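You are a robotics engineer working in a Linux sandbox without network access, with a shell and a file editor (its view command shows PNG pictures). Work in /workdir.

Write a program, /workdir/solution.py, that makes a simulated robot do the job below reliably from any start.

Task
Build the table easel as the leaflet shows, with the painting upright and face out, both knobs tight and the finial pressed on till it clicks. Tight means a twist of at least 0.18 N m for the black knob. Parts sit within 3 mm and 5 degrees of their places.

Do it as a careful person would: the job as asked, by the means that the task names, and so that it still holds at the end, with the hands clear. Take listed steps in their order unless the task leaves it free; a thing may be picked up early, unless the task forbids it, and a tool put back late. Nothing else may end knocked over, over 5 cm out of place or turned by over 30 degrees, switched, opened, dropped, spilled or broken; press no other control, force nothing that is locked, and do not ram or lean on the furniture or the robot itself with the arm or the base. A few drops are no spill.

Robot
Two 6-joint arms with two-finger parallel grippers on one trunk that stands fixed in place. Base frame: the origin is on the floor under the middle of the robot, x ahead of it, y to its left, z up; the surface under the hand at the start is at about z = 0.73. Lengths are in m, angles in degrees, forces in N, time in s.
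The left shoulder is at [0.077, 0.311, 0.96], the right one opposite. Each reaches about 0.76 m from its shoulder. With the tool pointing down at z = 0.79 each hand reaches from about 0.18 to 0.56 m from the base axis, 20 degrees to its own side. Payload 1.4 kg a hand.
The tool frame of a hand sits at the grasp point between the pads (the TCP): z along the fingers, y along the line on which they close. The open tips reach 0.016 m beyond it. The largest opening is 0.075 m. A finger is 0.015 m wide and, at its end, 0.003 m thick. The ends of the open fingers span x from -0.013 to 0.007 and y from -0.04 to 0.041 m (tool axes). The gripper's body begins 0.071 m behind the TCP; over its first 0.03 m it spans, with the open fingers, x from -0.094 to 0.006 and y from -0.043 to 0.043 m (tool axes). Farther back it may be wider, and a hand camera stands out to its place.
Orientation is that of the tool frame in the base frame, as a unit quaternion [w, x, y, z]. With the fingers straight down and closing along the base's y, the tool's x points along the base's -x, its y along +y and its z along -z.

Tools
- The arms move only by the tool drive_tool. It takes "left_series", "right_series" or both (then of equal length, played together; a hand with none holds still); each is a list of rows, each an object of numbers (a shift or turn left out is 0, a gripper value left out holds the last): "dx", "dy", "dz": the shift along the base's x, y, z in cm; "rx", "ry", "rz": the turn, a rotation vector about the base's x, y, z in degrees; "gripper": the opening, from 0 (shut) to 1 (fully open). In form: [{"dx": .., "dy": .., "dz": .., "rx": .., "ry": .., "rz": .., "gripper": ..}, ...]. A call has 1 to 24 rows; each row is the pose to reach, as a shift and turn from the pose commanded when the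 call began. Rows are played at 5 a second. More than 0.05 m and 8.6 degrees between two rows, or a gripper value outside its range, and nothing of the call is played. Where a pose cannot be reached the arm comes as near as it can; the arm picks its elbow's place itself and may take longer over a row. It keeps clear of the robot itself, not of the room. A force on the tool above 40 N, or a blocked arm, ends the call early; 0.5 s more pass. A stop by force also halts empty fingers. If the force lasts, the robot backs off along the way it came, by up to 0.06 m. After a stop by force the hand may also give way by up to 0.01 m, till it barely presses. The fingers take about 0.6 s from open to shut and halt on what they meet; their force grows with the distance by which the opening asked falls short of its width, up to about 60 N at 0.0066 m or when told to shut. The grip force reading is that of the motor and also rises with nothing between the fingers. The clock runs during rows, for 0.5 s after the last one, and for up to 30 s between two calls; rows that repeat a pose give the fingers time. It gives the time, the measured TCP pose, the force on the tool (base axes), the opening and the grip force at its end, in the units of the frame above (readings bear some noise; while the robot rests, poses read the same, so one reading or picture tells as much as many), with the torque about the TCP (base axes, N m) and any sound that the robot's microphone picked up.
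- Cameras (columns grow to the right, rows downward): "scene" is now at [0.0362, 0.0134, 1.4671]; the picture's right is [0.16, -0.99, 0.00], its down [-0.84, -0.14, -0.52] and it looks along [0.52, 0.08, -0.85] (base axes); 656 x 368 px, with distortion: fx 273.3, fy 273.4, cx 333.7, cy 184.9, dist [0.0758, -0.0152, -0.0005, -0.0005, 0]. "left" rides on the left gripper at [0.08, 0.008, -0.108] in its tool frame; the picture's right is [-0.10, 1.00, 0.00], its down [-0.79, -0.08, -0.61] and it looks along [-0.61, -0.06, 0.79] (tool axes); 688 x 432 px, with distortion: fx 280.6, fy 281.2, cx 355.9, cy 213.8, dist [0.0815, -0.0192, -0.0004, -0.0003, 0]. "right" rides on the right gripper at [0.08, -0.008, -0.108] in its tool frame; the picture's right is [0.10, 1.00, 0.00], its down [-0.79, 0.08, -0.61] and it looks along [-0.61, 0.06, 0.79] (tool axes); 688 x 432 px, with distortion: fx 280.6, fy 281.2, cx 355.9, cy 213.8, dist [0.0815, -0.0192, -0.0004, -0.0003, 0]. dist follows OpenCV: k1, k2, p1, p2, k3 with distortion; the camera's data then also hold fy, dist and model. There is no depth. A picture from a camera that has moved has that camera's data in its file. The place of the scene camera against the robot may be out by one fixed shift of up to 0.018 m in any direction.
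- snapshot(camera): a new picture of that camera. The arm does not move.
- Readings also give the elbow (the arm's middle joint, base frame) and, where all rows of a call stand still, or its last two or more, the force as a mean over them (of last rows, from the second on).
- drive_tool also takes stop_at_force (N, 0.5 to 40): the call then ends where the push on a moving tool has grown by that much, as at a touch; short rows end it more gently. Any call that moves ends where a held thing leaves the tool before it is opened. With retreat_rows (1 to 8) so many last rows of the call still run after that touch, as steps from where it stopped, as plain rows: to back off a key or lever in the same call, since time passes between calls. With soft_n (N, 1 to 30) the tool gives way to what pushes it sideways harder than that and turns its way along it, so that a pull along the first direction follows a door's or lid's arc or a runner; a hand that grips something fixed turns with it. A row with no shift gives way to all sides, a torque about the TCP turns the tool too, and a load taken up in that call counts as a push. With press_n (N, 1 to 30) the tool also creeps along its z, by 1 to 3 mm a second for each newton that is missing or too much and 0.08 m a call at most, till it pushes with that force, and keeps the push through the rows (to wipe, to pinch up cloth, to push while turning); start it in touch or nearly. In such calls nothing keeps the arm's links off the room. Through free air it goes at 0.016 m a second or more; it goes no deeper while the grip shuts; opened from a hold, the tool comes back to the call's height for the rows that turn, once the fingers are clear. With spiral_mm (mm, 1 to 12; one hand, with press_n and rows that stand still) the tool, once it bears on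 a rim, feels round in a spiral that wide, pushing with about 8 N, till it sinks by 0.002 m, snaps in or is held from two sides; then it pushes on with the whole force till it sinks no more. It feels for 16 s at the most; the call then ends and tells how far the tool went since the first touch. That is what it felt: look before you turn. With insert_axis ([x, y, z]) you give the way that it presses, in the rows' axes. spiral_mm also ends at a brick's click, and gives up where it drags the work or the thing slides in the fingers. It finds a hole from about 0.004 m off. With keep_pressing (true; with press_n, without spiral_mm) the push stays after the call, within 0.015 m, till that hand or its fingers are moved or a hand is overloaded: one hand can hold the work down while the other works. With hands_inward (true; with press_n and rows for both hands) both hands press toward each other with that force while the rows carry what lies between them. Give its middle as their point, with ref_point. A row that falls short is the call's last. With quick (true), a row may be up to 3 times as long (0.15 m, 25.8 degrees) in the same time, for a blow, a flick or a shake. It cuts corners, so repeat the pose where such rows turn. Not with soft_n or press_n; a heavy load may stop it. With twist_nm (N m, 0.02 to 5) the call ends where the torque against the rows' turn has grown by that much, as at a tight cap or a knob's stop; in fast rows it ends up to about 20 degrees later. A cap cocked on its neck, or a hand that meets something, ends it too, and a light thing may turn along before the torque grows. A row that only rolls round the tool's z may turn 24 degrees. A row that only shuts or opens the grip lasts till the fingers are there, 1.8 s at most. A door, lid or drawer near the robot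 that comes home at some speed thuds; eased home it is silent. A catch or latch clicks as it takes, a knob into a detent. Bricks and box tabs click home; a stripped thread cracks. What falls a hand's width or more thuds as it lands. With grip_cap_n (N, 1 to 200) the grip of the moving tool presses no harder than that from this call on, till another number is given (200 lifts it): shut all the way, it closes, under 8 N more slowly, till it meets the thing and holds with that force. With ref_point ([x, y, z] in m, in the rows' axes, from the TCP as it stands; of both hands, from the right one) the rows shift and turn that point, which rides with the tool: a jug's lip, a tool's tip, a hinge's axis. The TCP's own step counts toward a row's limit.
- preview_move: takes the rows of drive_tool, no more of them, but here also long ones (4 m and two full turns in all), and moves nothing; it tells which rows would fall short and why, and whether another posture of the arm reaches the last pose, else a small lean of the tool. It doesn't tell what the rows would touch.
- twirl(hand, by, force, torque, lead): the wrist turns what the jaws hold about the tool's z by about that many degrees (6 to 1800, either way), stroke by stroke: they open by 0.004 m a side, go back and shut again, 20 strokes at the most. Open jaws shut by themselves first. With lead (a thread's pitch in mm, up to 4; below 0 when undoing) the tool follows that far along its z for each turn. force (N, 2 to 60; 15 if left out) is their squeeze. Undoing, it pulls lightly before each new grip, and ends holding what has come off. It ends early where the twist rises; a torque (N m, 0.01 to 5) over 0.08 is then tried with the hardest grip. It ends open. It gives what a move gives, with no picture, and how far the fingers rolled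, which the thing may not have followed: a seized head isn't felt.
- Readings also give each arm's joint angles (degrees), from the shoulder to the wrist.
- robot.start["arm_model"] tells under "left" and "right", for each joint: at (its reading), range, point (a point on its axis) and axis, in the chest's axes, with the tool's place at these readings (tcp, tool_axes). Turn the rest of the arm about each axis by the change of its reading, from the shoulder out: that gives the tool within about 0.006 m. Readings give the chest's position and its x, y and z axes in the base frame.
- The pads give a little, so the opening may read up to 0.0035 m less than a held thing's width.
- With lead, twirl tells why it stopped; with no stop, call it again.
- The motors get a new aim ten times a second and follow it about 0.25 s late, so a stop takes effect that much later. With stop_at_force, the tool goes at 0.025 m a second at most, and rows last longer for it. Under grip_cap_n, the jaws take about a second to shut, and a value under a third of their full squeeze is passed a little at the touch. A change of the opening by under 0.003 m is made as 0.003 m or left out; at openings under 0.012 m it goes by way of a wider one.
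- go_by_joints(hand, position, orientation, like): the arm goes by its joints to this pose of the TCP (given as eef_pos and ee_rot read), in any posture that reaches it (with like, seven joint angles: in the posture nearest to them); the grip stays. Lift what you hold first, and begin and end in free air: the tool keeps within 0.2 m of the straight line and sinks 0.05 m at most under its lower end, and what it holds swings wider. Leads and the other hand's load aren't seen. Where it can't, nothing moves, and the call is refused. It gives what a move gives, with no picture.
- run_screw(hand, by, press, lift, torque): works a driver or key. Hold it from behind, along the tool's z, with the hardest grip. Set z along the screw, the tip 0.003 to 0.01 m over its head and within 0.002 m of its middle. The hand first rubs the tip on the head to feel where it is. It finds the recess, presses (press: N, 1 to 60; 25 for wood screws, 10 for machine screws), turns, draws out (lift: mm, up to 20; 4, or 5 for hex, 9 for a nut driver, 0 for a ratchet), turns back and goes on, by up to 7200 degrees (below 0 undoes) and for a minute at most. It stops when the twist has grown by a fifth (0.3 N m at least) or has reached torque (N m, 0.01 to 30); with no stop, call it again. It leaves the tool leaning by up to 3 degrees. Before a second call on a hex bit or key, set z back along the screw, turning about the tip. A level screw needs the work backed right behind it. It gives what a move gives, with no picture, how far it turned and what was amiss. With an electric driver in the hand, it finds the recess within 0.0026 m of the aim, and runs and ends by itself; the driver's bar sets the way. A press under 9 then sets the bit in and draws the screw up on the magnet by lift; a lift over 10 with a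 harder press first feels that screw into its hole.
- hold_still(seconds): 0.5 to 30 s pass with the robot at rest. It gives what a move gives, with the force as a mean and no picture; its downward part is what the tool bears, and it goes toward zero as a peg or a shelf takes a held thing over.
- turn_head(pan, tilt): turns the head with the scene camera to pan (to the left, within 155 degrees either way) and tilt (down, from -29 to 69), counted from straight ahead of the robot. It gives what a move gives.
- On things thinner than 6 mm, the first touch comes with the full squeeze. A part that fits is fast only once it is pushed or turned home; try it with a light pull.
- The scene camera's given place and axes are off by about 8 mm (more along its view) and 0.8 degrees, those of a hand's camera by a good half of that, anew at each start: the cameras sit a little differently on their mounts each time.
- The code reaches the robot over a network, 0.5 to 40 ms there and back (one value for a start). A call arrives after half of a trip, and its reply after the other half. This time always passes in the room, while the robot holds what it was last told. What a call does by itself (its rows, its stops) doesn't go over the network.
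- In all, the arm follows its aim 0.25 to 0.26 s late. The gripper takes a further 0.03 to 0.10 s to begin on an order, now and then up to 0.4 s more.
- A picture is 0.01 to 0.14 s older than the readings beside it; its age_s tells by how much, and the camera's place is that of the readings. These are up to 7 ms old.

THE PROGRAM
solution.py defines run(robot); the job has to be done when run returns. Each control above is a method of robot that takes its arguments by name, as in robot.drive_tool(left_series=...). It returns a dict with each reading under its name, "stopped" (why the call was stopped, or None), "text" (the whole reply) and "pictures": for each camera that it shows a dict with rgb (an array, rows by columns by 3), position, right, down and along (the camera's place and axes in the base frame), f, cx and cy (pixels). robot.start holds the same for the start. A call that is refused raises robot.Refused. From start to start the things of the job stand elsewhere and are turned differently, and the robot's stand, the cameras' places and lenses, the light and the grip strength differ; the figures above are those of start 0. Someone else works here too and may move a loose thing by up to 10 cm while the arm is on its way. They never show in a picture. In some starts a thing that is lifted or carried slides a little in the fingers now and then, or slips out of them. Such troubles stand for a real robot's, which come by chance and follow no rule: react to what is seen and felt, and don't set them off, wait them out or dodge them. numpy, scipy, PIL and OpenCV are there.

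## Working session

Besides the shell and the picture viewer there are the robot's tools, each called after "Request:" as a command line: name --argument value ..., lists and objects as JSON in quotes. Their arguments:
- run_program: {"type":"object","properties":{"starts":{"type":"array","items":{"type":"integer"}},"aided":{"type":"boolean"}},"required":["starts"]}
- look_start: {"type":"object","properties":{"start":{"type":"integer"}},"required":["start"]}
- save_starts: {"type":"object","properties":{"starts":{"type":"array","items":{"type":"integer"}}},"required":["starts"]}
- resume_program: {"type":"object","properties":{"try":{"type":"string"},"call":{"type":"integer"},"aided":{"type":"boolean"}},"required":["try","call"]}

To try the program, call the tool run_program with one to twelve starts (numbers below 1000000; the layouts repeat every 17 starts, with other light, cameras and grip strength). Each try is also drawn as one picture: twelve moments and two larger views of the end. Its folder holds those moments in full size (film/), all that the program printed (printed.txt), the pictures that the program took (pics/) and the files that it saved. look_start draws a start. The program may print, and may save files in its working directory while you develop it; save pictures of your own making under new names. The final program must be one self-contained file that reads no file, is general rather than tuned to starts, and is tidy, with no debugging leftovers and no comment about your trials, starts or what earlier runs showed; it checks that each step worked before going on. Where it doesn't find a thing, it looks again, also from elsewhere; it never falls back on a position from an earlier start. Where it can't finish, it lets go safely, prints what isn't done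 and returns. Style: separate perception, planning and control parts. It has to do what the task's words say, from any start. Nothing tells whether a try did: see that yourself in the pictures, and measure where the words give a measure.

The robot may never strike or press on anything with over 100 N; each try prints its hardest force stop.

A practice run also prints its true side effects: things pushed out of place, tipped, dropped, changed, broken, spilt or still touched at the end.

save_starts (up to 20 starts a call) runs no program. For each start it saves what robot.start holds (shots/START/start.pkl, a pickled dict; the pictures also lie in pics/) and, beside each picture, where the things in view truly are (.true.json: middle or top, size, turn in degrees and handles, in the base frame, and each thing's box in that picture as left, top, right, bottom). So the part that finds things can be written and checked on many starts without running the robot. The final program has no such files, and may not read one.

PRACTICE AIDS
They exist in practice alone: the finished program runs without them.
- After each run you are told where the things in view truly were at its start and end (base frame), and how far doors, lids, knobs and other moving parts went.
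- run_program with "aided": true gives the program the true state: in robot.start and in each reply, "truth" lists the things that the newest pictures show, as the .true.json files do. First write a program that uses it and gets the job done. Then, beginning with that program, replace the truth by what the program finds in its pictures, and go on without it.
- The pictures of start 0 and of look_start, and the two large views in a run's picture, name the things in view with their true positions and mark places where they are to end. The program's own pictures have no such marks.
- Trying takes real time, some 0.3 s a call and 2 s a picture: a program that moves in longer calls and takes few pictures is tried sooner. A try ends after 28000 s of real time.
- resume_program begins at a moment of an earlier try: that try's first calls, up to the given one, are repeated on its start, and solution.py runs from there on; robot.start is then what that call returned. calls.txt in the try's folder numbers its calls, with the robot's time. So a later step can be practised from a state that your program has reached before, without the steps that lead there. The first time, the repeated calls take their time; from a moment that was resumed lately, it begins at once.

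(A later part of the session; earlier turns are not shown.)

Request:
run_program --starts '[88,89,90,91,92,93,94,95]'

```text
start 88: the simulator could not run this start; take another

start 89: the simulator could not run this start; take another

start 90: the simulator could not run this start; take another

start 91: the simulator could not run this start; take another

start 92: the simulator could not run this start; take another

start 93: the simulator could not run this start; take another

start 94: the simulator could not run this start; take another

start 95: the program ran to its end; ended at 2480 s after 1071 calls; force stops 0; side effects: none; picture: runs/039_start95/film.png
truly, at the start (base frame, m): easel base middle [0.473, 0.02, 0.756], turned 100.0 degrees; easel upright middle [0.589, 0.195, 0.752], turned -87.0 degrees; stop peg middle [0.483, -0.159, 0.749], turned -90.0 degrees; brass collar middle [0.424, -0.219, 0.734], turned 77.0 degrees; easel upright middle [0.586, 0.249, 0.752], turned -87.0 degrees; stop peg middle [0.483, -0.209, 0.749], turned -90.0 degrees; brass collar middle [0.434, -0.329, 0.739], turned 78.0 degrees; easel mast middle [0.584, 0.305, 0.752], turned -87.0 degrees; easel ledge middle [0.654, 0.487, 0.751], turned -167.0 degrees; top rail middle [0.617, 0.381, 0.751], turned -174.0 degrees; landscape painting middle [0.583, -0.359, 0.791], turned 180.0 degrees; canvas holder middle [0.68, -0.189, 0.746], turned 90.0 degrees; black knob middle [0.608, -0.231, 0.744], turned -62.0 degrees; black knob middle [0.585, -0.296, 0.744], turned -48.0 degrees; walnut finial middle [0.633, -0.319, 0.747], turned 91.0 degrees; shipping label middle [0.433, 0.611, 0.805], turned -90.0 degrees
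truly, at the end (base frame, m): easel base middle [0.431, 0.028, 0.756], turned 178.0 degrees; easel upright middle [0.496, 0.002, 0.869], turned -2.0 degrees; stop peg middle [0.497, 0.016, 0.799], turned 172.0 degrees; easel upright middle [0.364, 0.006, 0.869], turned 178.0 degrees; easel mast middle [0.43, 0.003, 0.87], turned 178.0 degrees; easel ledge middle [0.431, 0.022, 0.815], turned 179.0 degrees; top rail middle [0.43, -0.015, 0.968], turned 178.0 degrees; landscape painting middle [0.431, 0.02, 0.874], turned 179.0 degrees; canvas holder middle [0.429, -0.001, 0.93], turned 178.0 degrees; black knob middle [0.363, -0.017, 0.992], turned 53.0 degrees; black knob middle [0.495, -0.02, 0.992], turned 68.0 degrees; walnut finial middle [0.429, -0.022, 1.001], turned -119.0 degrees; shipping label middle [0.433, 0.611, 0.805], turned -90.0 degrees; label feeder middle [0.459, 0.611, 0.767], turned -90.0 degrees; red team shirt middle [0.566, -0.539, 0.765], its own corners (two of the hem, then the upper outer ends) [[0.486, -0.533, 0.732], [0.565, -0.513, 0.731], [0.584, -0.637, 0.731], [0.506, -0.466, 0.733]], the middle of its top edge [0.658, -0.591, 0.732], 18% lying open; ribbed parts board middle [0.578, 0.323, 0.737], turned -87.0 degrees
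left peg: the right arm has no free way
ledge: the left arm was stopped: out of reach, approached as far as the arm can: row 2 (row 2: the arm would meet the robot's body; short by 0.007 m and 1.0 degrees)
painting: the painting slipped out of the fingers
left knob: the knob is not where it was
The easel is built.
```

```bash
cd /workdir/runs; ls -d 039*; for d in 039*; do echo $d $(ls $d | wc -l) $(tail -1 $d/calls.txt 2>/dev/null | cut -c1-80); done; free -m; df -h /workdir /tmp | cat; du -sh /workdir/runs; dmesg 2>/dev/null | tail -5; cat /sys/fs/cgroup/memory.events 2>/dev/null; ps aux --sort=-rss | head -5 | cut -c1-200
```

```text
039_start88
039_start89
039_start90
039_start91
039_start92
039_start93
039_start94
039_start95
039_start88 4
039_start89 4
039_start90 4
039_start91 4
039_start92 4
039_start93 4
039_start94 4
039_start95 46 1071 2480.4 s drive_tool
               total        used        free      shared  buff/cache   available
Mem:            3984         339        3669          13         198        3644
Swap:              0           0           0
Filesystem      Size  Used Avail Use% Mounted on
/dev/vda        252G  8.0G   74G  10% /
/dev/vda        252G  8.0G   74G  10% /
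6.5G	/workdir/runs
USER       PID %CPU %MEM    VSZ   RSS TTY      STAT START   TIME COMMAND
root         1  0.3  0.3  67556 14612 ?        S<Ll Jan03   2:20 /process_api --firecracker-init --addr 0.0.0.0:2024 --max-ws-buffer-size 32768 --block-local-connections --log-vsock-port 5002 --contro
agent    30726  0.0  0.1   7112  4216 ?        R    07:53   0:00 ps aux --sort=-rss
agent    30728  0.0  0.0   7696  3376 ?        S    07:53   0:00 cut -c1-200
```

```bash
cd /workdir/runs; ls -la 039_start88; for s in 88 89 90 91 92 93 94; do echo $s $(ls 039_start$s/pics | wc -l) $(ls -t 039_start$s/pics | head -1) $(stat -c %y 039_start$s/pics | cut -c12-19) $(tail -1 039_start$s/log.txt 2>/dev/null| cut -c1-80); done; cat 039_start88/printed.txt | tail -3
```

```text
total 232
drwxr-xr-x  4 agent agent   4096 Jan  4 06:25 .
drwxr-xr-x 84 agent agent   4096 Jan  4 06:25 ..
drwxr-xr-x  2 agent agent   4096 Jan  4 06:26 .link
-rw-r--r--  1 agent agent    778 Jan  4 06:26 log.txt
drwxr-xr-x  2 agent agent   4096 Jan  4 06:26 pics
-rw-r--r--  1 agent agent      0 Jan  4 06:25 printed.txt
-rw-r--r--  1 agent agent 215261 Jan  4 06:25 solution.py
88 26 000_left.json 06:26:17 52.9 overview right 0.034
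89 26 000_left.json 06:26:28 53.9 overview right 0.038
90 28 000_left.json 06:26:24 48.0 look right #25 3 bad: [] []
91 28 000_left.json 06:26:22 61.7 look right #28 3 bad: [] []
92 28 000_left.json 06:26:37 65.2 look right #27 1 bad: [] []
93 28 000_left.json 06:26:16 56.4 find upright 550,235 0.78/4; upright 555,288 0.78/4; mast 562,344 0.76/
94 28 000_left.json 06:26:26 64.5 look right #29 2 bad: [] []
```

View /workdir/runs/039_start95/film.png

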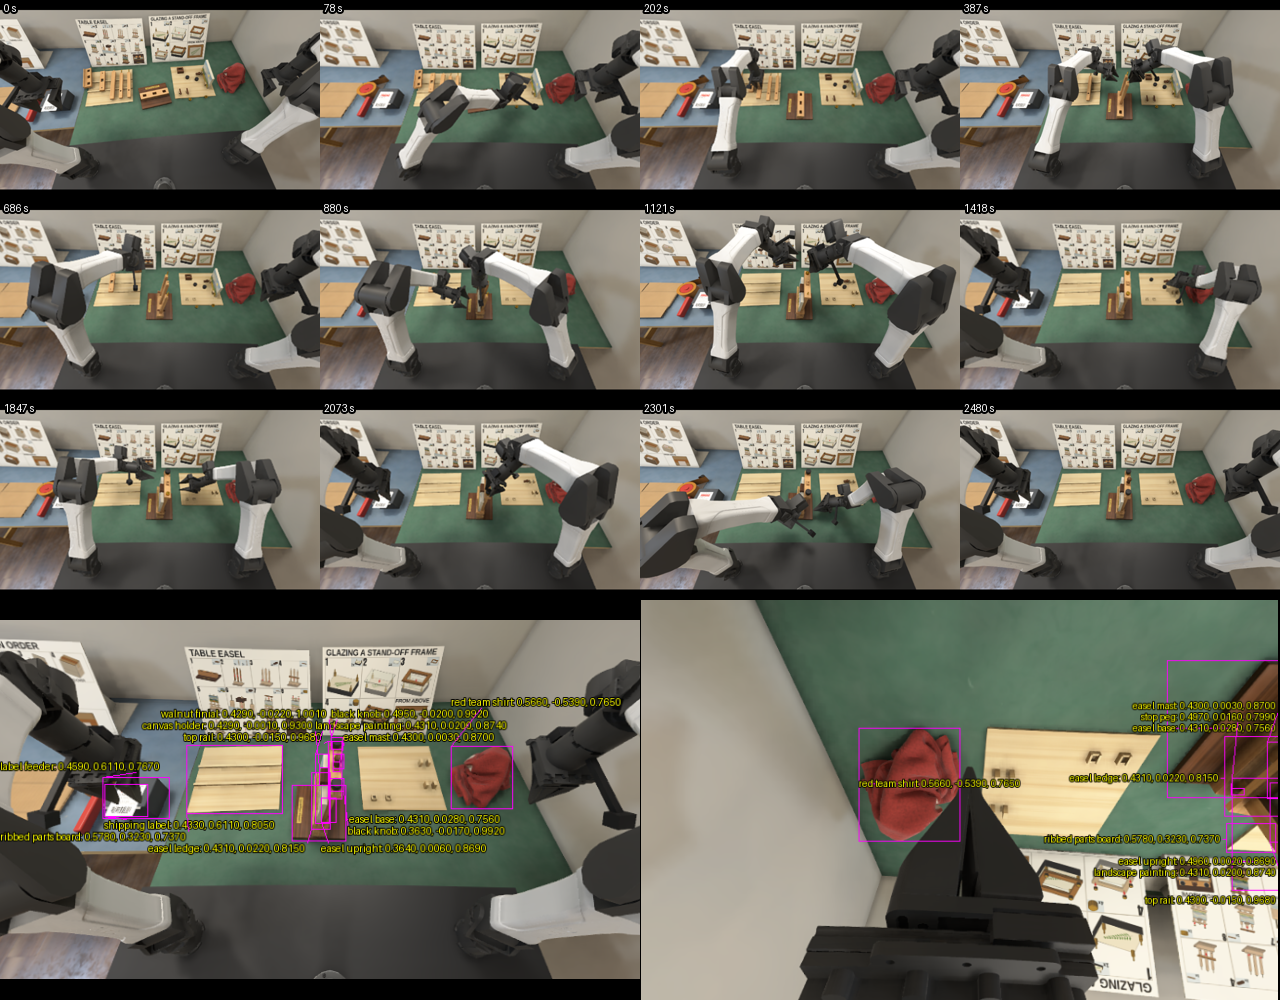

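```bash
cd /workdir/runs; stat -c "%y %n" 039_start95/log.txt 039_start95/film.png; grep "FINAL\|nudged\|SETBACK\|LOOK AT" 039_start95/log.txt | cut -c1-130; rm -rf 039_start8[89] 039_start9[0-4]
```

```text
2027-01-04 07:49:20.384318989 +0000 039_start95/log.txt
1970-01-01 00:00:00.000000000 +0000 039_start95/film.png
 484.1 SETBACK the right arm has no free way
 632.5 LOOK AT left peg True False [-0.23  0.32 -0.63]
 647.1 LOOK AT right peg True False [ 0.05  0.43 -0.05]
 717.0 SETBACK the left arm was stopped: out of reach, approached as far as the arm can: row 2 (row 2: the arm would meet the robo
 745.2 SETBACK the painting slipped out of the fingers
1275.8 LOOK AT left peg True False [0.04 0.52 5.72]
1285.8 LOOK AT left peg True False [0.04 0.68 5.35]
1302.3   nudged: rest 6.1 -> 1.6, advance -5.8 -> -0.4, pushed 4.1
1305.1   nudged: rest 1.6 -> 1.3, advance -0.4 -> -1.3, pushed 0.0
1307.9   nudged: rest 1.3 -> 0.8, advance -1.3 -> 0.0, pushed 0.5
1323.3 LOOK AT right peg True False [-0.03 -0.18  0.41]
1330.2 SETBACK the knob is not where it was
1859.0 LOOK AT left peg True False [ 0.13 -0.44  0.68]
1867.4 LOOK AT right peg True False [0.06 0.18 1.36]
2256.1 LOOK AT left peg True False [-0.14 -0.43  1.38]
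2266.3 LOOK AT right peg True False [0.06 0.13 2.26]
2277.3 LOOK AT right peg True True [0.04 0.11 2.76]
2293.3   nudged: rest 3.0 -> 2.9, advance -4.7 -> 1.2, pushed 1.4
2296.6   nudged: rest 2.9 -> 0.8, advance 1.2 -> 0.2, pushed 1.2
2394.8 LOOK AT left peg True False [-0.15  0.31  5.88]
2406.0 LOOK AT left peg True True [-0.16  0.59  2.07]
2420.7   nudged: rest 2.2 -> 2.8, advance -5.3 -> 1.1, pushed 0.7
2423.9   nudged: rest 2.8 -> 2.8, advance 1.1 -> 1.3, pushed 0.2
2427.0   nudged: rest 2.8 -> 2.0, advance 1.3 -> 1.3, pushed 1.0
2430.8   nudged: rest 2.0 -> 1.4, advance 1.3 -> 1.8, pushed 1.2
2433.7   nudged: rest 1.4 -> 0.0, advance 1.8 -> 1.8, pushed 1.1
2448.0 LOOK AT right peg True False [ 0.29 -0.27  5.44]
2459.2 LOOK AT right peg True False [ 0.43 -0.17  1.67]
2468.0 LOOK AT painting True False [ 0.46  0.21 -0.88]
2480.4 FINAL mast [-0.5 -0.3 0.6|-0.4 -0.0 0.3] [-0.61  0.5   0.65]
2480.4 FINAL left upright [-0.3 -0.3 0.2|-0.1 -0.0 -0.0] [-0.36 -0.09  0.22]
2480.4 FINAL right upright [-0.3 -0.4 0.2|-0.3 0.0 -0.5] [-0.19  0.19  0.19]
2480.4 FINAL left peg [-0.6 0.2 -0.7|-0.4 -0.5 -0.1] [-0.25  0.46 -0.53]
2480.4 FINAL right peg [0.2 -0.4 1.5|0.1 0.3 -0.2] [ 0.43 -0.17  1.68]
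2480.4 FINAL ledge [-0.6 0.7 -0.3|0.9 0.0 -0.0] [-0.24  0.35 -0.73]
2480.4 FINAL painting [0.2 -0.1 -1.5|0.1 -0.3 0.2] [ 0.46  0.21 -0.88]
2480.4 FINAL holder [0.1 1.9 -0.3|0.1 0.1 -0.1] [ 0.75  0.96 -0.96]
2480.4 FINAL rail [-0.7 1.0 0.3|0.0 0.1 -0.0] [-0.44  0.32  0.02]
2480.4 FINAL left collar [-0.7 1.6 0.4|-0.3 -0.4 0.2] [-0.26  1.5   0.2 ]
2480.4 FINAL right collar [-0.7 1.6 0.4|-0.4 0.0 -0.2] [-0.55  0.85  0.19]
2480.4 FINAL left knob [-0.4 0.3 0.4|-0.6 0.2 0.0] [-0.01  0.28  0.19]
2480.4 FINAL right knob [-0.2 0.1 0.5|-0.4 -0.0 -0.8] [-0.06 -0.57  0.32]
2480.4 FINAL finial [-0.5 1.6 0.6|-0.3 -0.4 0.1] [ 0.15  0.3  -0.07]
```

```bash
cd /workdir/runs; awk '$1>=2375 && $1<=2462' 039_start95/log.txt | grep -v "outlook\|nudged" | cut -c1-165
```

```text
2375.6   move to 0.0: height 1.1 off [[0.2, -0.2, 0.0]] rot [-0.4 -0.  -0.1] sd 0.55 F [-8.7, 1.2, -1.9] base [441.  28.] 178
2375.6   look right #1019 9 bad: ['holder'] [('finial', 0.82, '[0.0 0.0 -0.2|0.2 0.1 0.0]'), ('mast', 0.68, '[0.2 0.4 -0.3|0.0 -0.0 -0.0]')]
2375.6   look left #1020 8 bad: [] [('finial', 0.78, '[0.0 0.1 0.2|0.4 0.1 0.0]'), ('mast', 0.71, '[-0.3 -0.1 0.5|-0.1 -0.5 0.0]')]
2375.6   seen height 0.9 off [[2.5, -0.8, 0.0]] rot [ 0.3  0.7 -0.1] sd 2.56 F [-8.7, 1.2, -1.9] base [441.  28.] 178
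2381.0   look right #1023 9 bad: [] [('finial', 0.86, '[2.0 -0.7 -0.0|0.0 0.1 -0.0]')]
2381.0   look left #1024 8 bad: [] [('finial', 0.83, '[-0.0 0.2 0.1|0.0 0.1 -0.0]')]
2389.9   look left #1027 8 bad: [] [('finial', 0.89, '[0.3 0.4 -0.6|0.1 -0.1 0.0]'), ('mast', 0.68, '[0.8 0.5 -1.0|0.0 -0.4 0.4]')]
2389.9   seen height 0.0 off [[0.4, 0.3, 0.0]] rot [-0.1 -0.  -1. ] sd 0.47 F [-11.7, 3.3, -1.3] base [441.  28.] 178
2389.9   placed [-0.5 1.6 0.5|-0.3 -0.4 0.1] [0.4  0.3  0.02]
2389.9 CHECKPOINT 1027 finial
2394.8   look right #1029 7 bad: [] [('peg', 0.59, '[-0.1 -0.1 4.3|-0.0 0.0 0.1]'), ('upright', 0.83, '[0.6 0.2 -0.1|-0.0 -0.0 0.2]')]
2394.8   seen height -5.9 off [[-0.3, 0.0, -0.5]] rot [-0.4  0.2  0.2] sd 0.74 F [-7.6, 5.7, -6.5] base [441.  28.] 178
2394.8 LOOK AT left peg True False [-0.15  0.31  5.88]
2394.8 STEP left peg
2394.8   head #1030 23.0 [0.78]
2403.6   look left #1033 8 bad: [] [('peg', 0.66, '[-0.3 1.1 -3.5|-0.2 -0.5 0.1]'), ('upright', 0.73, '[-0.5 -0.1 -0.9|-0.3 0.3 0.1]')]
2403.6   seen height -2.1 off [[-0.5, -0.0, -0.6]] rot [-0.3  0.   0.6] sd 0.78 F [-12.9, -1.0, 2.3] base [441.  28.] 178
2406.0   look left #1035 8 bad: [] [('peg', 0.67, '[-0.3 -0.6 -0.1|0.2 -0.2 -0.0]'), ('upright', 0.79, '[-0.3 0.1 0.7|0.1 -0.0 0.1]')]
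2406.0   seen height -2.1 off [[-0.5, -0.0, -0.7]] rot [-0.2  0.   0.7] sd 0.71 F [-12.6, 0.0, 2.4] base [441.  28.] 178
2406.0 LOOK AT left peg True True [-0.16  0.59  2.07]
2411.7   look right #1038 10 bad: [] [('peg', 0.81, '[0.5 -0.0 -0.6|0.2 -0.3 0.0]')]
2415.2   look right #1040 9 bad: [] [('peg', 0.61, '[-0.2 0.1 0.0|0.0 0.1 -0.0]')]
2417.8   look right #1042 9 bad: [] [('peg', 0.67, '[0.0 0.3 0.3|-0.1 0.2 -0.1]')]
2420.7   look right #1044 9 bad: [] [('peg', 0.72, '[0.1 -0.1 1.4|-0.1 0.1 0.1]'), ('upright', 0.78, '[0.1 -0.3 0.1|0.0 0.1 0.0]')]
2420.7   look left #1045 8 bad: [] [('peg', 0.6, '[-0.2 0.0 -0.2|0.1 0.1 -0.1]'), ('upright', 0.82, '[0.0 0.2 0.0|0.1 -0.1 0.0]')]
2420.7   seen height -2.2 off [[-0.3, -0.0, -0.7]] rot [-0.3  0.   0.5] sd 0.41 F [-4.2, -2.6, 4.3] base [441.  28.] 178
2423.9   look right #1047 9 bad: ['holder'] [('peg', 0.67, '[0.1 -0.1 0.4|-0.1 0.0 -0.1]'), ('upright', 0.77, '[0.2 -0.0 0.1|-0.0 -0.0 0.0]')]
2423.9   look left #1048 8 bad: [] [('peg', 0.67, '[-0.1 -0.1 -0.2|0.1 -0.1 -0.0]'), ('upright', 0.81, '[-0.0 -0.0 0.0|0.0 -0.0 0.0]')]
2423.9   seen height -2.2 off [[-0.5, -0.0, -0.6]] rot [-0.2 -0.   0.6] sd 0.40 F [-4.7, -2.3, 3.5] base [441.  28.] 178
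2427.0   look right #1050 9 bad: ['holder'] [('peg', 0.72, '[0.3 -0.1 -0.0|-0.0 0.0 -0.0]'), ('upright', 0.75, '[0.3 -0.2 0.1|-0.0 -0.0 0.0]')]
2427.0   look left #1051 8 bad: ['peg'] [('peg', 0.0, '[-0.1 -0.1 -0.1|0.0 -0.0 -0.0]'), ('upright', 0.8, '[-0.1 -0.1 0.1|0.0 -0.0 0.0]')]
2427.0   seen height -1.4 off [[-0.5, -0.0, -0.6]] rot [-0.2 -0.   0.5] sd 0.52 F [-4.9, -3.7, 4.1] base [441.  28.] 178
2430.8   look right #1053 9 bad: ['holder'] [('peg', 0.78, '[-0.1 -0.2 0.6|-0.1 0.1 0.1]'), ('upright', 0.74, '[-0.2 -0.0 0.2|-0.0 0.1 -0.0]')]
2430.8   seen height -0.8 off [[-0.5, -0.0, -0.6]] rot [-0.3 -0.   0.5] sd 0.59 F [-6.4, -3.9, 4.3] base [440.  28.] 178
2433.7   look right #1055 9 bad: ['holder'] [('peg', 0.73, '[-0.5 -0.3 -0.0|-0.0 0.0 0.0]'), ('upright', 0.73, '[-0.5 0.2 0.3|-0.0 0.0 -0.0]')]
2433.7   seen height 0.6 off [[-0.5, -0.0, -0.6]] rot [-0.3 -0.   0.5] sd 0.67 F [-5.0, -4.0, 3.5] base [441.  28.] 178
2437.9 CHECKPOINT 1056 left peg
2442.7   look right #1058 6 bad: [] [('peg', 0.64, '[-1.1 -0.2 5.0|-0.0 -0.1 0.3]'), ('upright', 0.75, '[-1.2 -0.2 0.3|-0.0 0.3 0.1]')]
2442.7   seen height -5.3 off [[0.3, -0.0, 0.1]] rot [ 0.1 -0.1  0.1] sd 0.68 F [-8.6, -0.1, 3.6] base [441.  28.] 178
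2448.0   look right #1060 11 bad: [] [('peg', 0.8, '[0.2 -0.7 -0.0|0.1 -0.0 -0.1]'), ('upright', 0.88, '[0.3 -0.2 0.5|-0.1 -0.1 0.0]')]
2448.0   seen height -5.4 off [[0.2, 0.0, 0.4]] rot [ 0.3 -0.2  0.1] sd 0.52 F [-9.4, -0.2, 3.6] base [441.  28.] 178
2448.0 LOOK AT right peg True False [ 0.29 -0.27  5.44]
2448.0 STEP right peg
2448.0   head #1061 22.0 [0.77]
2453.1   look right #1063 10 bad: [] [('peg', 0.72, '[0.2 0.1 -3.6|0.0 -0.0 -0.0]'), ('upright', 0.82, '[0.1 0.1 0.0|-0.0 0.0 0.0]')]
2453.1   seen height -1.7 off [[0.3, -0.0, 0.3]] rot [ 0.3 -0.3  0.2] sd 0.65 F [-7.8, -0.4, 3.3] base [441.  28.] 178
2459.2   look right #1065 8 bad: [] [('peg', 0.61, '[0.0 -0.0 0.1|0.0 0.0 -0.1]'), ('upright', 0.86, '[0.0 0.0 0.0|-0.0 -0.1 -0.0]')]
2459.2   seen height -1.7 off [[0.3, -0.0, 0.3]] rot [ 0.4 -0.3  0.2] sd 0.49 F [-8.5, 0.0, 4.0] base [441.  28.] 178
2459.2 LOOK AT right peg True False [ 0.43 -0.17  1.67]
2459.2 CHECKPOINT 1065 right peg
```

```bash
cd /workdir/dev; python crop.py 039_start95 1029 1033 1058 1060 1063 1065; sed -n 98,108p src/c1_parts.py; cat src/f2_view.py | sed -n 1,235p
```

```text
def make_peg():
    shape = Shape().lathe([(-24, 6.6), (-22.5, 9.6), (22.5, 9.6), (24, 6.6)], colour="walnut")
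    grips = [((0, 0, z), X, 9.7, cost) for z, cost in ((-21, 0.4), (-18, 0), (-14, 0), (0, 0))]
    return Kind("peg", shape, rests=[turn_x(90 * DEG)],
                twins=[np.eye(4), turn_x(math.pi)], is_round=True, grips=grips, ends=[(0, 0, -24), (0, 0, 24)])


def make_ledge():
    shape = Shape().block(188, 50, 0, 13.8, y=-8, colour="beech", ends=(1, [1, 1, 1, 0]))
# ======================================================================
# Perception, part 4: matching the belief to a picture
# ======================================================================

@dataclass(eq=False)
class Fit:
    """A match of some nodes to a picture, not yet taken into the covariance."""
    values: list
    change: np.ndarray
    slope: np.ndarray
    information: np.ndarray
    surprise: float
    edge_share: dict
    colour_share: dict
    amount: dict
    edges: Samples

    def holds(self, node, strict=False):
        """Whether the picture shows the node there. Clear edges make up for colours lost in glare."""
        amount, merit = (9, 0.6) if strict else (5, 0.52)
        glares = self.amount[node] > 12 and self.edge_share[node] > 0.78
        return self.amount[node] >= amount and self.merit(node) > merit and (glares or self.colour_share[node] > 0.35)

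    def merit(self, node):
        return 0.65 * self.edge_share[node] + 0.35 * self.colour_share[node]

    @property
    def worth(self):
        return sum(math.sqrt(amount) * (self.merit(node) - 0.3) for node, amount in self.amount.items()) - 0.02 * self.surprise

    def lead_over(self, rival):
        """How strongly the picture speaks for this fit against another, by the edges that they do not share."""
        return (self.edges.support[unshared(self.edges, rival.edges)].sum()
                - rival.edges.support[unshared(rival.edges, self.edges)].sum())


def unshared(edges, others):
    """Which samples of some edges have no like among those of others."""
    mine, theirs = (np.c_[each.pixel, 8 * each.normal * each.normal[:, :1]] for each in (edges, others))
    return cKDTree(theirs).query(mine)[0] > 3


class View:
    """A picture together with the camera that took it."""

    def __init__(self, world, picture, camera):
        self.world, self.picture, self.camera = world, picture, camera
        self.random = np.random.default_rng(0)
        self.aim()

    def aim(self, shake=spread(0.1, 0.02)):
        self.world.put(self.world.lens, self.camera.pose, shake, self.camera)

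    @property
    def pose(self):
        return self.world.lens.pose

    def scene(self):
        """The nodes, and their (shape, pose in the camera's axes) pairs."""
        back = inverse(self.pose)
        items = [(thing, thing.shape, thing.pose) for thing in self.world.things if thing.known]
        for hand in self.world.hands.values():
            items += [(hand, shape, T) for shape, T in arm_shapes(hand.frames, hand.opening, LINK_SHAPES)
                      if shape is not CAMERA_SHAPE or hand.camera is not self.camera]
        return [node for node, _, _ in items], [(shape, back @ T) for _, shape, T in items]

    def render(self, nodes, spacing=4.0):
        """The visible edge and skin samples of the nodes, with `owner` counting in `nodes`."""
        owners, placed = self.scene()
        wanted = [i for i, node in enumerate(owners) if node in nodes and placed[i][0].trust.any()]
        wanted = [i for i in wanted if isinstance(owners[i], Thing) or placed[i][0] in FINGER_SHAPES.values()]
        edges = visible_edges(self.picture, placed, wanted, self.pose[2, :3], spacing)
        skin = visible_skin(self.picture, placed, wanted, edges)
        to_node = np.array([inverse(node.pose) @ self.pose for node in nodes])
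        for samples in (edges, skin):
            samples.owner = np.array([nodes.index(owners[i]) for i in samples.owner], int)
            samples.local = transform_each(to_node[samples.owner], samples.point)
        return edges, skin

    def follow(self, samples, nodes):
        """Moves the samples' pixels to the present belief; gives their change per step of their node (n x 2 x 6)."""
        back = inverse(self.pose)
        T = np.array([back @ node.pose for node in nodes])[samples.owner]
        samples.point = transform_each(T, samples.local)
        samples.pixel = self.picture.project(samples.point)
        by_shift = self.picture.pixel_slopes(samples.point) @ T[:, :3, :3]
        return np.concatenate([by_shift, np.cross(samples.local[:, None], by_shift)], 2)

    def slopes(self, nodes):
        return np.array([self.world.slope(node, self.world.lens) for node in nodes])

    @staticmethod
    def edge_weights(edges):
        """Many samples on one edge tell little more than a few."""
        _, which, count = np.unique(edges.line, return_inverse=True, return_counts=True)
        return edges.trust / np.sqrt(1 + count[which] / 5)

    def edge_noise(self, edges):
        """The variance of a found edge, in pixels, from the picture and from the model."""
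        return 0.3 ** 2 + (0.3 * MM * self.picture.focal[0] / edges.point[:, 2]) ** 2

    def promise(self, nodes):
        """The covariance that a good match of the nodes would leave."""
        edges, _ = self.render(nodes)
        if len(edges) < 5:
            return self.world.cov
        rows = np.einsum("ni,nij->nj", edges.normal, self.follow(edges, nodes))
        weight = (edges.owner == np.arange(len(nodes))[:, None]) * self.edge_weights(edges)
        weight = 0.6 * weight ** 2 / self.edge_noise(edges) * (weight.sum(1, keepdims=True) > 6.5)
        information = block_diag(*((rows.T * weight[:, None]) @ rows))
        return self.narrowed(self.slopes(nodes).reshape(len(information), -1), information)

    def narrowed(self, slope, information):
        shared = self.world.cov @ slope.T
        gain = np.linalg.solve(np.eye(len(slope)) + information @ slope @ shared, information)
        covariance = self.world.cov - shared @ gain @ shared.T
        return (covariance + covariance.T) / 2

    def guesses(self, nodes, edges, skin, count=3):
        """Changes of the state, within its doubt, that bring the nodes onto their likeness in the picture."""
        weight = np.r_[self.edge_weights(edges), np.zeros(len(skin))]
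        for k in range(len(nodes)):
            mine = np.flatnonzero(skin.owner == k)
            weight[len(edges) + mine] = 0.6 * weight[:len(edges)][edges.owner == k].sum() / max(len(mine), 8)
        layer = np.r_[direction_of(edges.normal), DIRECTIONS + skin.colour]
        samples = Samples(**{key: np.concatenate([getattr(edges, key), getattr(skin, key)]) for key in ("local", "owner")})
        use = self.random.permutation(len(samples))[:320]
        samples, layer, weight = samples.pick(use), layer[use], (weight[use] / weight[use].sum()).astype(np.float32)
        variances, axes = np.linalg.eigh(self.world.cov)
        root = axes * np.sqrt(np.maximum(variances, 0))
        moves = self.follow(samples, nodes) @ (self.slopes(nodes) @ root)[samples.owner]
        _, sizes, modes = np.linalg.svd((moves * np.sqrt(weight)[:, None, None]).reshape(-1, len(root)), full_matrices=False)
        sizes = sizes[:max(1, min(7, np.sum(sizes > 0.6)))]
        if sizes[0] < 0.8:
            return [np.zeros(len(root))]
        modes = modes[:len(sizes)].T
        moves = (moves @ modes).reshape(-1, len(sizes)).T.astype(np.float32)
        slacks = [s for s in (8, 4, 2, 1) if s == 1 or np.prod(np.maximum(2.5 * sizes / s, 1)) > 25]
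        best, width = np.zeros((1, len(sizes))), np.full(len(sizes), 1.3)
        for slack in [slacks[0]] + slacks + [1, 0]:
            tries = np.r_[best, best[self.random.integers(len(best), size=1500)] + width * self.random.normal(size=(1500, len(sizes)))]
            pixels = samples.pixel.astype(np.float32) + (tries.astype(np.float32) @ moves).reshape(len(tries), -1, 2)
            score = self.picture.evidence_at(self.picture.index_of(pixels), layer, slack) @ weight - 0.003 * np.sum(tries ** 2, 1)
            best = tries[distinct(tries * sizes, score, max(slack, 1) * 0.8, 14 if slack > 1 else 6)]
            width = np.minimum(max(slack, 1) * 0.6 / sizes, 0.8)
        apart = distinct(best * sizes, -np.arange(len(best)), 2.5, count)
        return list(best[apart] @ (root @ modes).T)

    def settle(self, nodes, change, scales):
        """Starts from a change of the state and draws the nodes' edges onto those of the picture."""
        world, before = self.world, self.world.values()
        world.correct(change)
        edges, skin = self.render(nodes)
        weight = self.edge_weights(edges) ** 2
        member = (edges.owner == np.arange(len(nodes))[:, None]).astype(float)
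        for scale in scales:
            rows = np.einsum("ni,nij->nj", edges.normal, self.follow(edges, nodes))
            miss, quality = nearest_edges(self.picture, edges, scale)
            w = member * weight * quality / self.edge_noise(edges) / (1 + (miss / (0.7 * scale)) ** 2) ** 2 / max(1, scale / 1.5) ** 2
            information = block_diag(*((rows.T * w[:, None]) @ rows))
            slope = self.slopes(nodes).reshape(6 * len(nodes), -1)
            shared = world.cov @ slope.T
            pull = np.linalg.solve(np.eye(len(slope)) + information @ slope @ shared,
                                   ((w * miss) @ rows).ravel() + information @ slope @ change)
            world.correct(shared @ pull - change)
            change = shared @ pull
        self.follow(edges, nodes)
        self.follow(skin, nodes)
        miss, quality = nearest_edges(self.picture, edges, 1.0)
        weight = member * self.edge_weights(edges)
        close = quality * np.exp(-0.5 * miss ** 2 / (0.8 ** 2 + (0.4 * MM * self.picture.focal[0] / edges.point[:, 2]) ** 2))
        edges.support, coloured = self.edge_weights(edges) * (close - 0.45), self.picture.colour_agreement(skin)
        fit = Fit(world.values(), change, slope, information, float(pull @ slope @ change),
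                  dict(zip(nodes, weight @ close / (weight.sum(1) + 1e-9))),
                  {node: (coloured[skin.owner == k].sum() + 0.6) / (np.sum(skin.owner == k) + 1) for k, node in enumerate(nodes)},
                  dict(zip(nodes, weight.sum(1))), edges)
        world.restore(before)
        return fit

    def best_fit(self, nodes):
        edges, skin = self.render(nodes)
        if len(edges) < 5:
            return None
        scales = (3, 2, 1.5, 1) if len(nodes) > 1 else (2, 1.5, 1, 1)
        return max((self.settle(nodes, guess, scales) for guess in self.guesses(nodes, edges, skin)), key=lambda fit: fit.worth)

    def accept(self, fit):
        self.world.restore(fit.values)
        self.world.cov = self.narrowed(fit.slope, fit.information)

    def own_blur(self, thing):
        """By how many pixels the thing's own doubt, apart from the camera's, may move it."""
        own = np.sqrt(np.diag(self.world.cov[thing.slot, thing.slot]))
        distance = np.linalg.norm(thing.middle - self.pose[:3, 3])
        return (own[:3].max() + own[3:].max() * thing.shape.radius / 2) * self.picture.focal[0] / distance

    def block_own_hand(self):
        """Keeps the camera's own fingers from passing for anything else."""
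        owners, placed = self.scene()
        own = [pair for node, pair in zip(owners, placed) if node is self.camera.parent]
        self.picture.block(own[:3])

    def match_fingers(self):
        fit = self.best_fit([self.camera.parent])
        if fit and fit.edge_share[self.camera.parent] > 0.5:
            self.accept(fit)

    def amounts(self, things):
        """How much of each thing is in view."""
        edges = self.render(things)[0] if things else None
        return dict(zip(things, np.bincount(edges.owner, self.edge_weights(edges), len(things)))) if things else {}

    def match(self, things, strict=False):
        """Updates the belief from these things. Gives the merit of each one in view: 0 if it is not as believed."""
        amount = self.amounts(things)
        things = sorted((thing for thing in things if amount[thing] >= 5), key=amount.get, reverse=True)
        found = dict.fromkeys(things, 0.0)
        fit = self.best_fit(things) if len(things) > 1 else None
        sure = [thing for thing in things if fit and fit.holds(thing, strict)]
        sure = [thing for thing in sure if self.own_blur(thing) < 2.5] or sure[:1]
        if sure:
            self.accept(fit if sure == things else self.settle(sure, fit.change, (1.5, 1)))
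            found.update({thing: fit.merit(thing) for thing in sure})
        for thing in things:
            if not found[thing]:
                fit = self.best_fit([thing])
                if fit and fit.holds(thing, strict):
                    found[thing] = fit.merit(thing)
                    self.accept(fit)
                elif not fit or fit.amount[thing] < 5:
                    del found[thing]
        return found

    def match_loosely(self, merits, loose, least=0.0):
        """Tries to beat the merits of some things, with more doubt about some nodes. That doubt only stays if it helps."""
```

View /tmp/lk.png

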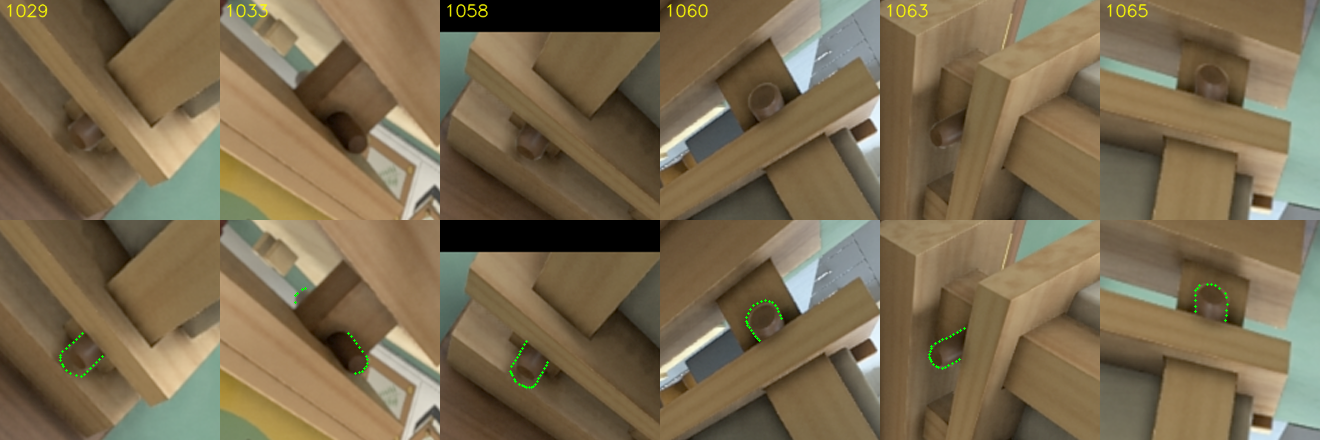

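```bash
cd /workdir/dev; cat devtail.py | cut -c1-220; cd ../runs; for d in 0*_start*; do n=$(grep -c TRUE $d/log.txt 2>/dev/null); [ "${n:-0}" -gt 0 ] && echo $d $n $(grep -c "LOOK AT.*peg" $d/log.txt) $(ls $d/pics | grep -c true) $(grep STEP $d/log.txt | tail -1); done | tail -30
```

```text
import pickle, base64, zlib, time, traceback
np.set_printoptions(precision=2, suppress=True, linewidth=200)
TRACE = []
CLOCK = [0.0]
LOG = [None]
def note(*a): print("%6.1f" % CLOCK[0], *a, flush=True, file=LOG[0])
def six(d): return "[%.1f %.1f %.1f|%.1f %.1f %.1f]" % (*(d[:3] * 1e3), *(d[3:] / DEG))
def dump(w):
    idx = lambda n: None if n is None else w.nodes.index(n)
    return dict(cov=w.cov.copy(), local=[None if n.local is None else n.local.copy() for n in w.nodes], parent=[idx(getattr(n, "parent", None)) for n in w.nodes],
                things=[(None if t.place is None else STEPS.index(t.place), t.width) for t in w.things],
                hands={k: (h.q, h.came_from, h.opening, h.load, dict(h.lens.__dict__)) for k, h in w.hands.items()},
                fast=[t.fast for t in w.things], clutter=getattr(getattr(w, "clutter", None), "heights", None))
def load(w, d):
    n = len(d["cov"]); w.cov = np.zeros_like(w.cov); w.cov[:n, :n] = d["cov"]
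    for n, l, p in zip(w.nodes, d["local"], d["parent"]):
        n.local = l
        if not isinstance(n, Hand): n.parent = None if p is None else w.nodes[p]
    for t, (p, wd) in zip(w.things, d["things"]): t.place, t.width = None if p is None else STEPS[p], wd
    for k, h in w.hands.items():
        h.q, h.came_from, h.opening, h.load, L = d["hands"][k]; h.lens = Lens.__new__(Lens); h.lens.__dict__.update(L)
    for t, f in zip(w.things, d.get("fast", ())): t.fast = f
    if d.get("clutter") is not None: w.clutter = Clutter(d["clutter"])
    return w
def tell_truth(count, truth):
    base = [t for t in truth if t["name"] == "easel base"]
    if base:
        B = inverse(shift(*base[0]["centre"][:2], TABLE_Z) @ turn_z(base[0]["yaw"] * DEG) @ EASEL)
        near = [(t["name"].split()[-1], (apply(B, t["centre"]) * 1e3).round().astype(int).tolist()) for t in truth if t["name"] in ("stop peg", "landscape painting")]
        near = sorted(n for n in near if np.abs(n[1][:2]).max() < 90 and abs(n[1][1]) < 25)
        key = np.r_[np.array(base[0]["centre"][:2]) * 1e3, [v for n in near for v in n[1]]]
        if len(key) != len(TOLD[0]) or np.abs(key - TOLD[0]).max() > 1.5:
            TOLD[0] = key; note("  TRUE #%d" % count, base[0]["centre"][:2], base[0]["yaw"], *near)
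TOLD = [np.zeros(0)]
class Proxy:
    def __init__(s, r):
        LOG[0] = open("log.txt", "w"); s._r = r; s.start = r.start; s.Refused = r.Refused; s.count = 0; s.truth = r.start.get("truth")
        if RESUME: s.start = dict(r.hold_still(seconds=0.5), pictures={k: r.snapshot(camera=k)["pictures"][k] for k in ("left", "right")})
    def __getattr__(s, k):
        def f(*a, **kw):
            r = getattr(s._r, k)(*a, **kw); s.count += 1; CLOCK[0] = r.get("clock", CLOCK[0])
            if r.get("truth"): s.truth = r["truth"]; TRACE.append(("truth", s.count, r["truth"])); tell_truth(s.count, r["truth"])
            snd = [l for l in r.get("text", "").split("\n") if "sound" in l.lower() or "heard" in l.lower() or "click" in l.lower() or "thud" in l.lower()]
            if snd: note("  SOUND", snd)
            return r
        return f
def checkpoint(rig, tag, **more):
    pickle.dump(dict(world=dump(rig.world), aim={h.name: a for h, a in rig.aim.items()}, trim={h.name: a for h, a in rig.trim.items()}, count=rig.robot.count, **more), open("cp%04d.pkl" % rig.robot.count, "wb"))
    note("CHECKPOINT", rig.robot.count, tag)
def resume(rig):
    d = pickle.loads(zlib.decompress(base64.b64decode(RESUME))); load(rig.world, d["world"]); rig.robot.count = d["count"] + 3
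    for k, h in rig.world.hands.items(): rig.aim[h], rig.trim[h] = d["aim"][k], d["trim"][k]
    return d
def save_trace():
    for t in TRACE:
        if t[0] == "look": t[2]["cov"] = t[2]["cov"].astype(np.float64)
        if t[0] == "move": t[7].pop("pictures", None); t[7].pop("truth", None)
    pickle.dump(TRACE, open("trace.pkl", "wb"))
DEPTH = [0]
def _logged(name, describe):
    plain = getattr(World, name)
    def f(w, *a, **k):
        if not DEPTH[0] and getattr(w, "logged", False) and a[0] is not w.lens and "match_loosely" not in [x.name for x in traceback.extract_stack(limit=3)]: TRACE.append(("op", name, w.nodes.index(a[0])) + describe(w, *
        DEPTH[0] += 1
        try: return plain(w, *a, **k)
        finally: DEPTH[0] -= 1
    setattr(World, name, f)
_ix = lambda w, n: None if n is None else w.nodes.index(n)
_logged("put", lambda w, n, T, c, parent=None, tied_to=None: (T if T is None or tied_to is None else inverse(tied_to.pose) @ T, c, _ix(w, parent), _ix(w, tied_to)))
_logged("loosen", lambda w, n, c: (c,))
_logged("relabel", lambda w, n, m: (m,))
_logged("arm_moved", lambda w, n, q, c: (q, c))
UPTO = 99


def angle_between(a, b):
    return math.acos(min(1.0, max(-1.0, float(unit(a) @ unit(b)))))
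029_start20 88 0 0 502.9 STEP ledge
030_start20 5 0 0 1828.1 STEP left collar
031_start28 35 0 0 2201.0 STEP rail
031_start37 1 0 0 480.3 STEP base
031_start39 90 0 0 2230.6 STEP painting
031_start42 1 0 0 653.9 STEP base
032_start28 83 14 0 2428.7 STEP finial
032_start37 12 0 0 948.0 STEP ledge
032_start42 23 0 0 1063.7 STEP ledge
032_start44 52 15 0 1817.9 STEP finial
033_start57 52 13 0 1902.8 STEP right peg
033_start59 10 0 0 819.2 STEP ledge
033_start60 55 12 0 1920.0 STEP right peg
033_start63 14 0 0 673.6 STEP ledge
034_start64 44 0 0 1626.2 STEP right peg
034_start65 19 0 0 2034.0 STEP right peg
034_start76 64 10 0 2523.2 STEP painting
034_start80 69 10 0 2044.2 STEP left peg
035_start75 78 10 0 2324.7 STEP finial
035_start81 61 2 0 2130.9 STEP painting
035_start82 52 15 0 1998.5 STEP right peg
035_start83 74 14 0 2281.4 STEP right peg
036_start82 1 0 0
037_start82 1 0 0
037_start83 1 0 0
```

```bash
cd /workdir/dev; sed -n 235,275p src/f2_view.py; grep -n "def merits_at" -A18 src/f2_view.py; grep -n "def nearest_edges" -A32 src/d_edges.py; grep -n "def best_outlook" -B32 -A28 src/i_motion.py
```

```text
        """Tries to beat the merits of some things, with more doubt about some nodes. That doubt only stays if it helps."""
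        values, covariance, amount = self.world.values(), self.world.cov.copy(), self.amounts(list(merits))
        for node in loose:
            self.world.loosen(node, node.surprises)
        found = self.match(list(merits), strict=True)
        if any(found.values()):
            found.update(self.match([thing for thing in found if not found[thing]]))
        if sum(amount[thing] * (found.get(thing, 0.0) - max(merits[thing], least) - 0.05) for thing in merits) > 0:
            return found
        self.world.restore(values)
        self.world.cov = covariance
        return merits

    def fits_at(self, thing, motions, covariance):
        """The best fit of a thing after each of some motions in its own axes, give or take a covariance; None if little is in view."""
        world, fits = self.world, []
        values, before = world.values(), world.cov
        for motion in motions:
            world.cov = before.copy()
            world.relabel(thing, motion)
            world.loosen(thing, covariance)
            fit = self.best_fit([thing])
            fits.append(fit if fit and fit.amount[thing] >= 9 else None)
            world.restore(values)
        world.cov = before
        return fits

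    def merits_at(self, thing, motions, covariance):
        return np.array([fit.merit(thing) if fit else 0.0 for fit in self.fits_at(thing, motions, covariance)])

    def match_pivoted(self, thing):
        """Tries a held part at other angles between the pads; gives its merit, or 0."""
        pads = inverse(thing.local) @ shift(z=7 * MM)
        motions = [pads @ turn_y(angle * DEG) @ inverse(pads) for angle in (-50, -32, -16, 16, 32, 50)]
        merits = self.merits_at(thing, motions, thing.slipping(3, 4))
        note("  pivoted", thing.kind.name, merits.round(2))  # DEV
        if merits.max() < 0.68:
            return 0.0
        self.world.relabel(thing, motions[merits.argmax()])
        self.world.loosen(thing, thing.slipping(3, 4))
        return self.match([thing]).get(thing, 0.0)
262:    def merits_at(self, thing, motions, covariance):
263-        return np.array([fit.merit(thing) if fit else 0.0 for fit in self.fits_at(thing, motions, covariance)])
264-
265-    def match_pivoted(self, thing):
266-        """Tries a held part at other angles between the pads; gives its merit, or 0."""
267-        pads = inverse(thing.local) @ shift(z=7 * MM)
268-        motions = [pads @ turn_y(angle * DEG) @ inverse(pads) for angle in (-50, -32, -16, 16, 32, 50)]
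269-        merits = self.merits_at(thing, motions, thing.slipping(3, 4))
270-        note("  pivoted", thing.kind.name, merits.round(2))  # DEV
271-        if merits.max() < 0.68:
272-            return 0.0
273-        self.world.relabel(thing, motions[merits.argmax()])
274-        self.world.loosen(thing, thing.slipping(3, 4))
275-        return self.match([thing]).get(thing, 0.0)
276-
277-    def landscape_leads(self, painting):
278-        """The painting's leads over its other ways: the field is far less blue than the sky, and the back is plain."""
279-        skin, ways = self.render([painting])[1], painting.kind.ways_round
280-        skin = skin.pick(np.abs(skin.local[:, 1]) > 7.5 * MM)
234:def nearest_edges(picture, samples, scale):
235-    """Per sample the picture's best edge within about `scale` pixels along the normal: its offset and quality (0 to 1)."""
236-    offsets = np.arange(-2 * scale - 1, 2 * scale + 1.01, PROFILE_STEP)
237-    if not len(samples):
238-        return np.zeros(0), np.zeros(0)
239-    normal = samples.normal[:, None]
240-    tangent = normal[..., ::-1] * (-1, 1)
241-    middle = samples.pixel[:, None] + offsets[:, None] * normal
242-    dx, dy = (sum(picture.read(slope, middle + k * tangent) for k in (-1.3, 0, 1.3)) / 3 for slope in picture.slopes)
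243-    across = np.linalg.norm(dx * normal[..., :1] + dy * normal[..., 1:], axis=2)
244-    lengthwise = np.linalg.norm(dx * tangent[..., :1] + dy * tangent[..., 1:], axis=2)
245-    strength = np.maximum(across - 0.7 * lengthwise, 0) * picture.inside(middle, 1)
246-    left, mid, right = strength[:, :-2], strength[:, 1:-1], strength[:, 2:]
247-    fine = 0.5 * (left - right) / np.minimum(left - 2 * mid + right, -1e-9)
248-    where = offsets[1:-1] + np.clip(fine, -0.5, 0.5) * PROFILE_STEP
249-    crest = np.where((mid > left) & (mid >= right), mid, 0.0)
250-    quality = crest ** 2 / (crest ** 2 + 0.015 ** 2)
251-    best = np.arange(len(samples)), (quality * np.sqrt(crest) * np.exp(-0.5 * (where / scale) ** 2)).argmax(1)
252-    return where[best], quality[best]
142-        return tool
143-
144-    def in_the_way(self, hand, tools):
145-        """Whether the other arm is too near to where this one would be with its tool at some poses."""
146-        other, frames = self.world.other(hand), hand.frames_for(np.array(tools))
147-        balls = arm_balls(frames[np.isfinite(frames).all((1, 2, 3))], self.body(hand))
148-        return Space(arm_shapes(other.frames, other.opening)).clearance(balls, table=False).min(initial=1) < LEEWAY
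149-
150-    def outlooks(self, hand, focus, space, distances, count):
151-        """Free postures, unlike each other, in which the hand's camera has the focus in plain sight."""
152-        tries = 6000
153-        toward = unit(self.random.normal(size=(tries, 3)))
154-        toward[:, 2] = np.abs(toward[:, 2])
155-        distance = self.random.uniform(*distances, (tries, 1))
156-        aside = np.c_[self.random.uniform(-0.5, 0.5, tries), self.random.uniform(-0.5, -0.1, tries), np.ones(tries)]
157-        cameras = frame(-toward, self.random.normal(size=(tries, 3)), focus + toward * distance) @ inverse(frame(aside, X))
158-        postures = hand.rough_joints(cameras @ inverse(hand.camera.local))
159-        good = np.flatnonzero(joint_room(postures) > 5 * DEG)[:900]
160-        sight = focus + toward[good, None] * np.linspace(0.045, distance[good, 0], 10, axis=1)[..., None]
161-        good = good[space.clearance(np.concatenate([sight, np.zeros(sight.shape[:2] + (1,))], 2), clutter=False) > 3 * MM]
162-        good = good[self.clearance(hand, postures[good], space) > 1.4 * LEEWAY] if len(good) else good
163-        effort = distance[good, 0] + 0.05 * np.linalg.norm((postures[good] - hand.q) * JOINT_REACH, axis=1)
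164-        return postures[good[distinct(toward[good], -effort, 0.3, count)]]
165-
166-    def judge_view(self, hand, posture, judge):
167-        """What a judge makes of the view that a hand's camera would have in a posture, and a factor for the way there."""
168-        now, hand.q = hand.q, posture
169-        view = View(self.world, hand.lens, hand.camera)
170-        view.aim(spread(0.7, 0.15))
171-        verdict, hand.q = judge(view), now
172-        return verdict, 1 + 0.3 * np.linalg.norm((posture - now) * JOINT_REACH)
173-
174:    def best_outlook(self, hand, nodes, foci, doubt, space):
175-        """The posture whose picture of the nodes would leave the least doubt(covariance), and that doubt."""
176-        def rated(posture):
177-            return posture, math.prod(self.judge_view(hand, posture, lambda view: doubt(view.promise(nodes))))
178-
179-        best = rated(hand.q)
180-        for focus, distances in itertools.product(foci, (CLOSE_RANGE, FAR_RANGE)):
181-            best = min([best, *map(rated, self.outlooks(hand, focus, space, distances, 14))], key=lambda pair: pair[1])
182-            if best[1] < 0.9 * MM:
183-                break
184-        return best
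185-
186-    def best_close_look(self, thing):
187-        """The hand and the new posture whose picture would best tell which way round a part lies, or None."""
188-        longest = np.diag(np.ptp(thing.shape.skin, axis=0))[np.ptp(thing.shape.skin, axis=0).argmax()]
189-        foci, best = apply(thing.pose, thing.shape.heart + np.outer((-0.45, 0, 0.45), longest)), (2.0, None)
190-        for hand, focus in itertools.product([hand for hand in self.world.hands.values() if hand is not thing.holder], foci):
191-            for posture in self.outlooks(hand, focus, self.space(arm=self.world.other(hand)), CLOSE_RANGE, 8):
192-                amount, effort = self.judge_view(hand, posture, lambda view: view.telling(thing))
193-                best = max(best, (amount / effort * (effort > 1.03), (hand, posture)), key=lambda pair: pair[0])
194-        return best[1]
195-
196-    def sight(self, lens, camera, unseen, points):
197-        """How well (0 to 1) a camera at that pose sees each point, and from which direction."""
198-        local = apply(inverse(camera), points)
199-        way, distance = unit(camera[:3, 3] - points), np.linalg.norm(local, axis=1)
200-        pixels = lens.project(local)
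201-        seen = (local[:, 2] > 0.05) & lens.inside(pixels, 20) & ~unseen.take(lens.index_of(pixels))
202-        for thing in self.world.things:
```

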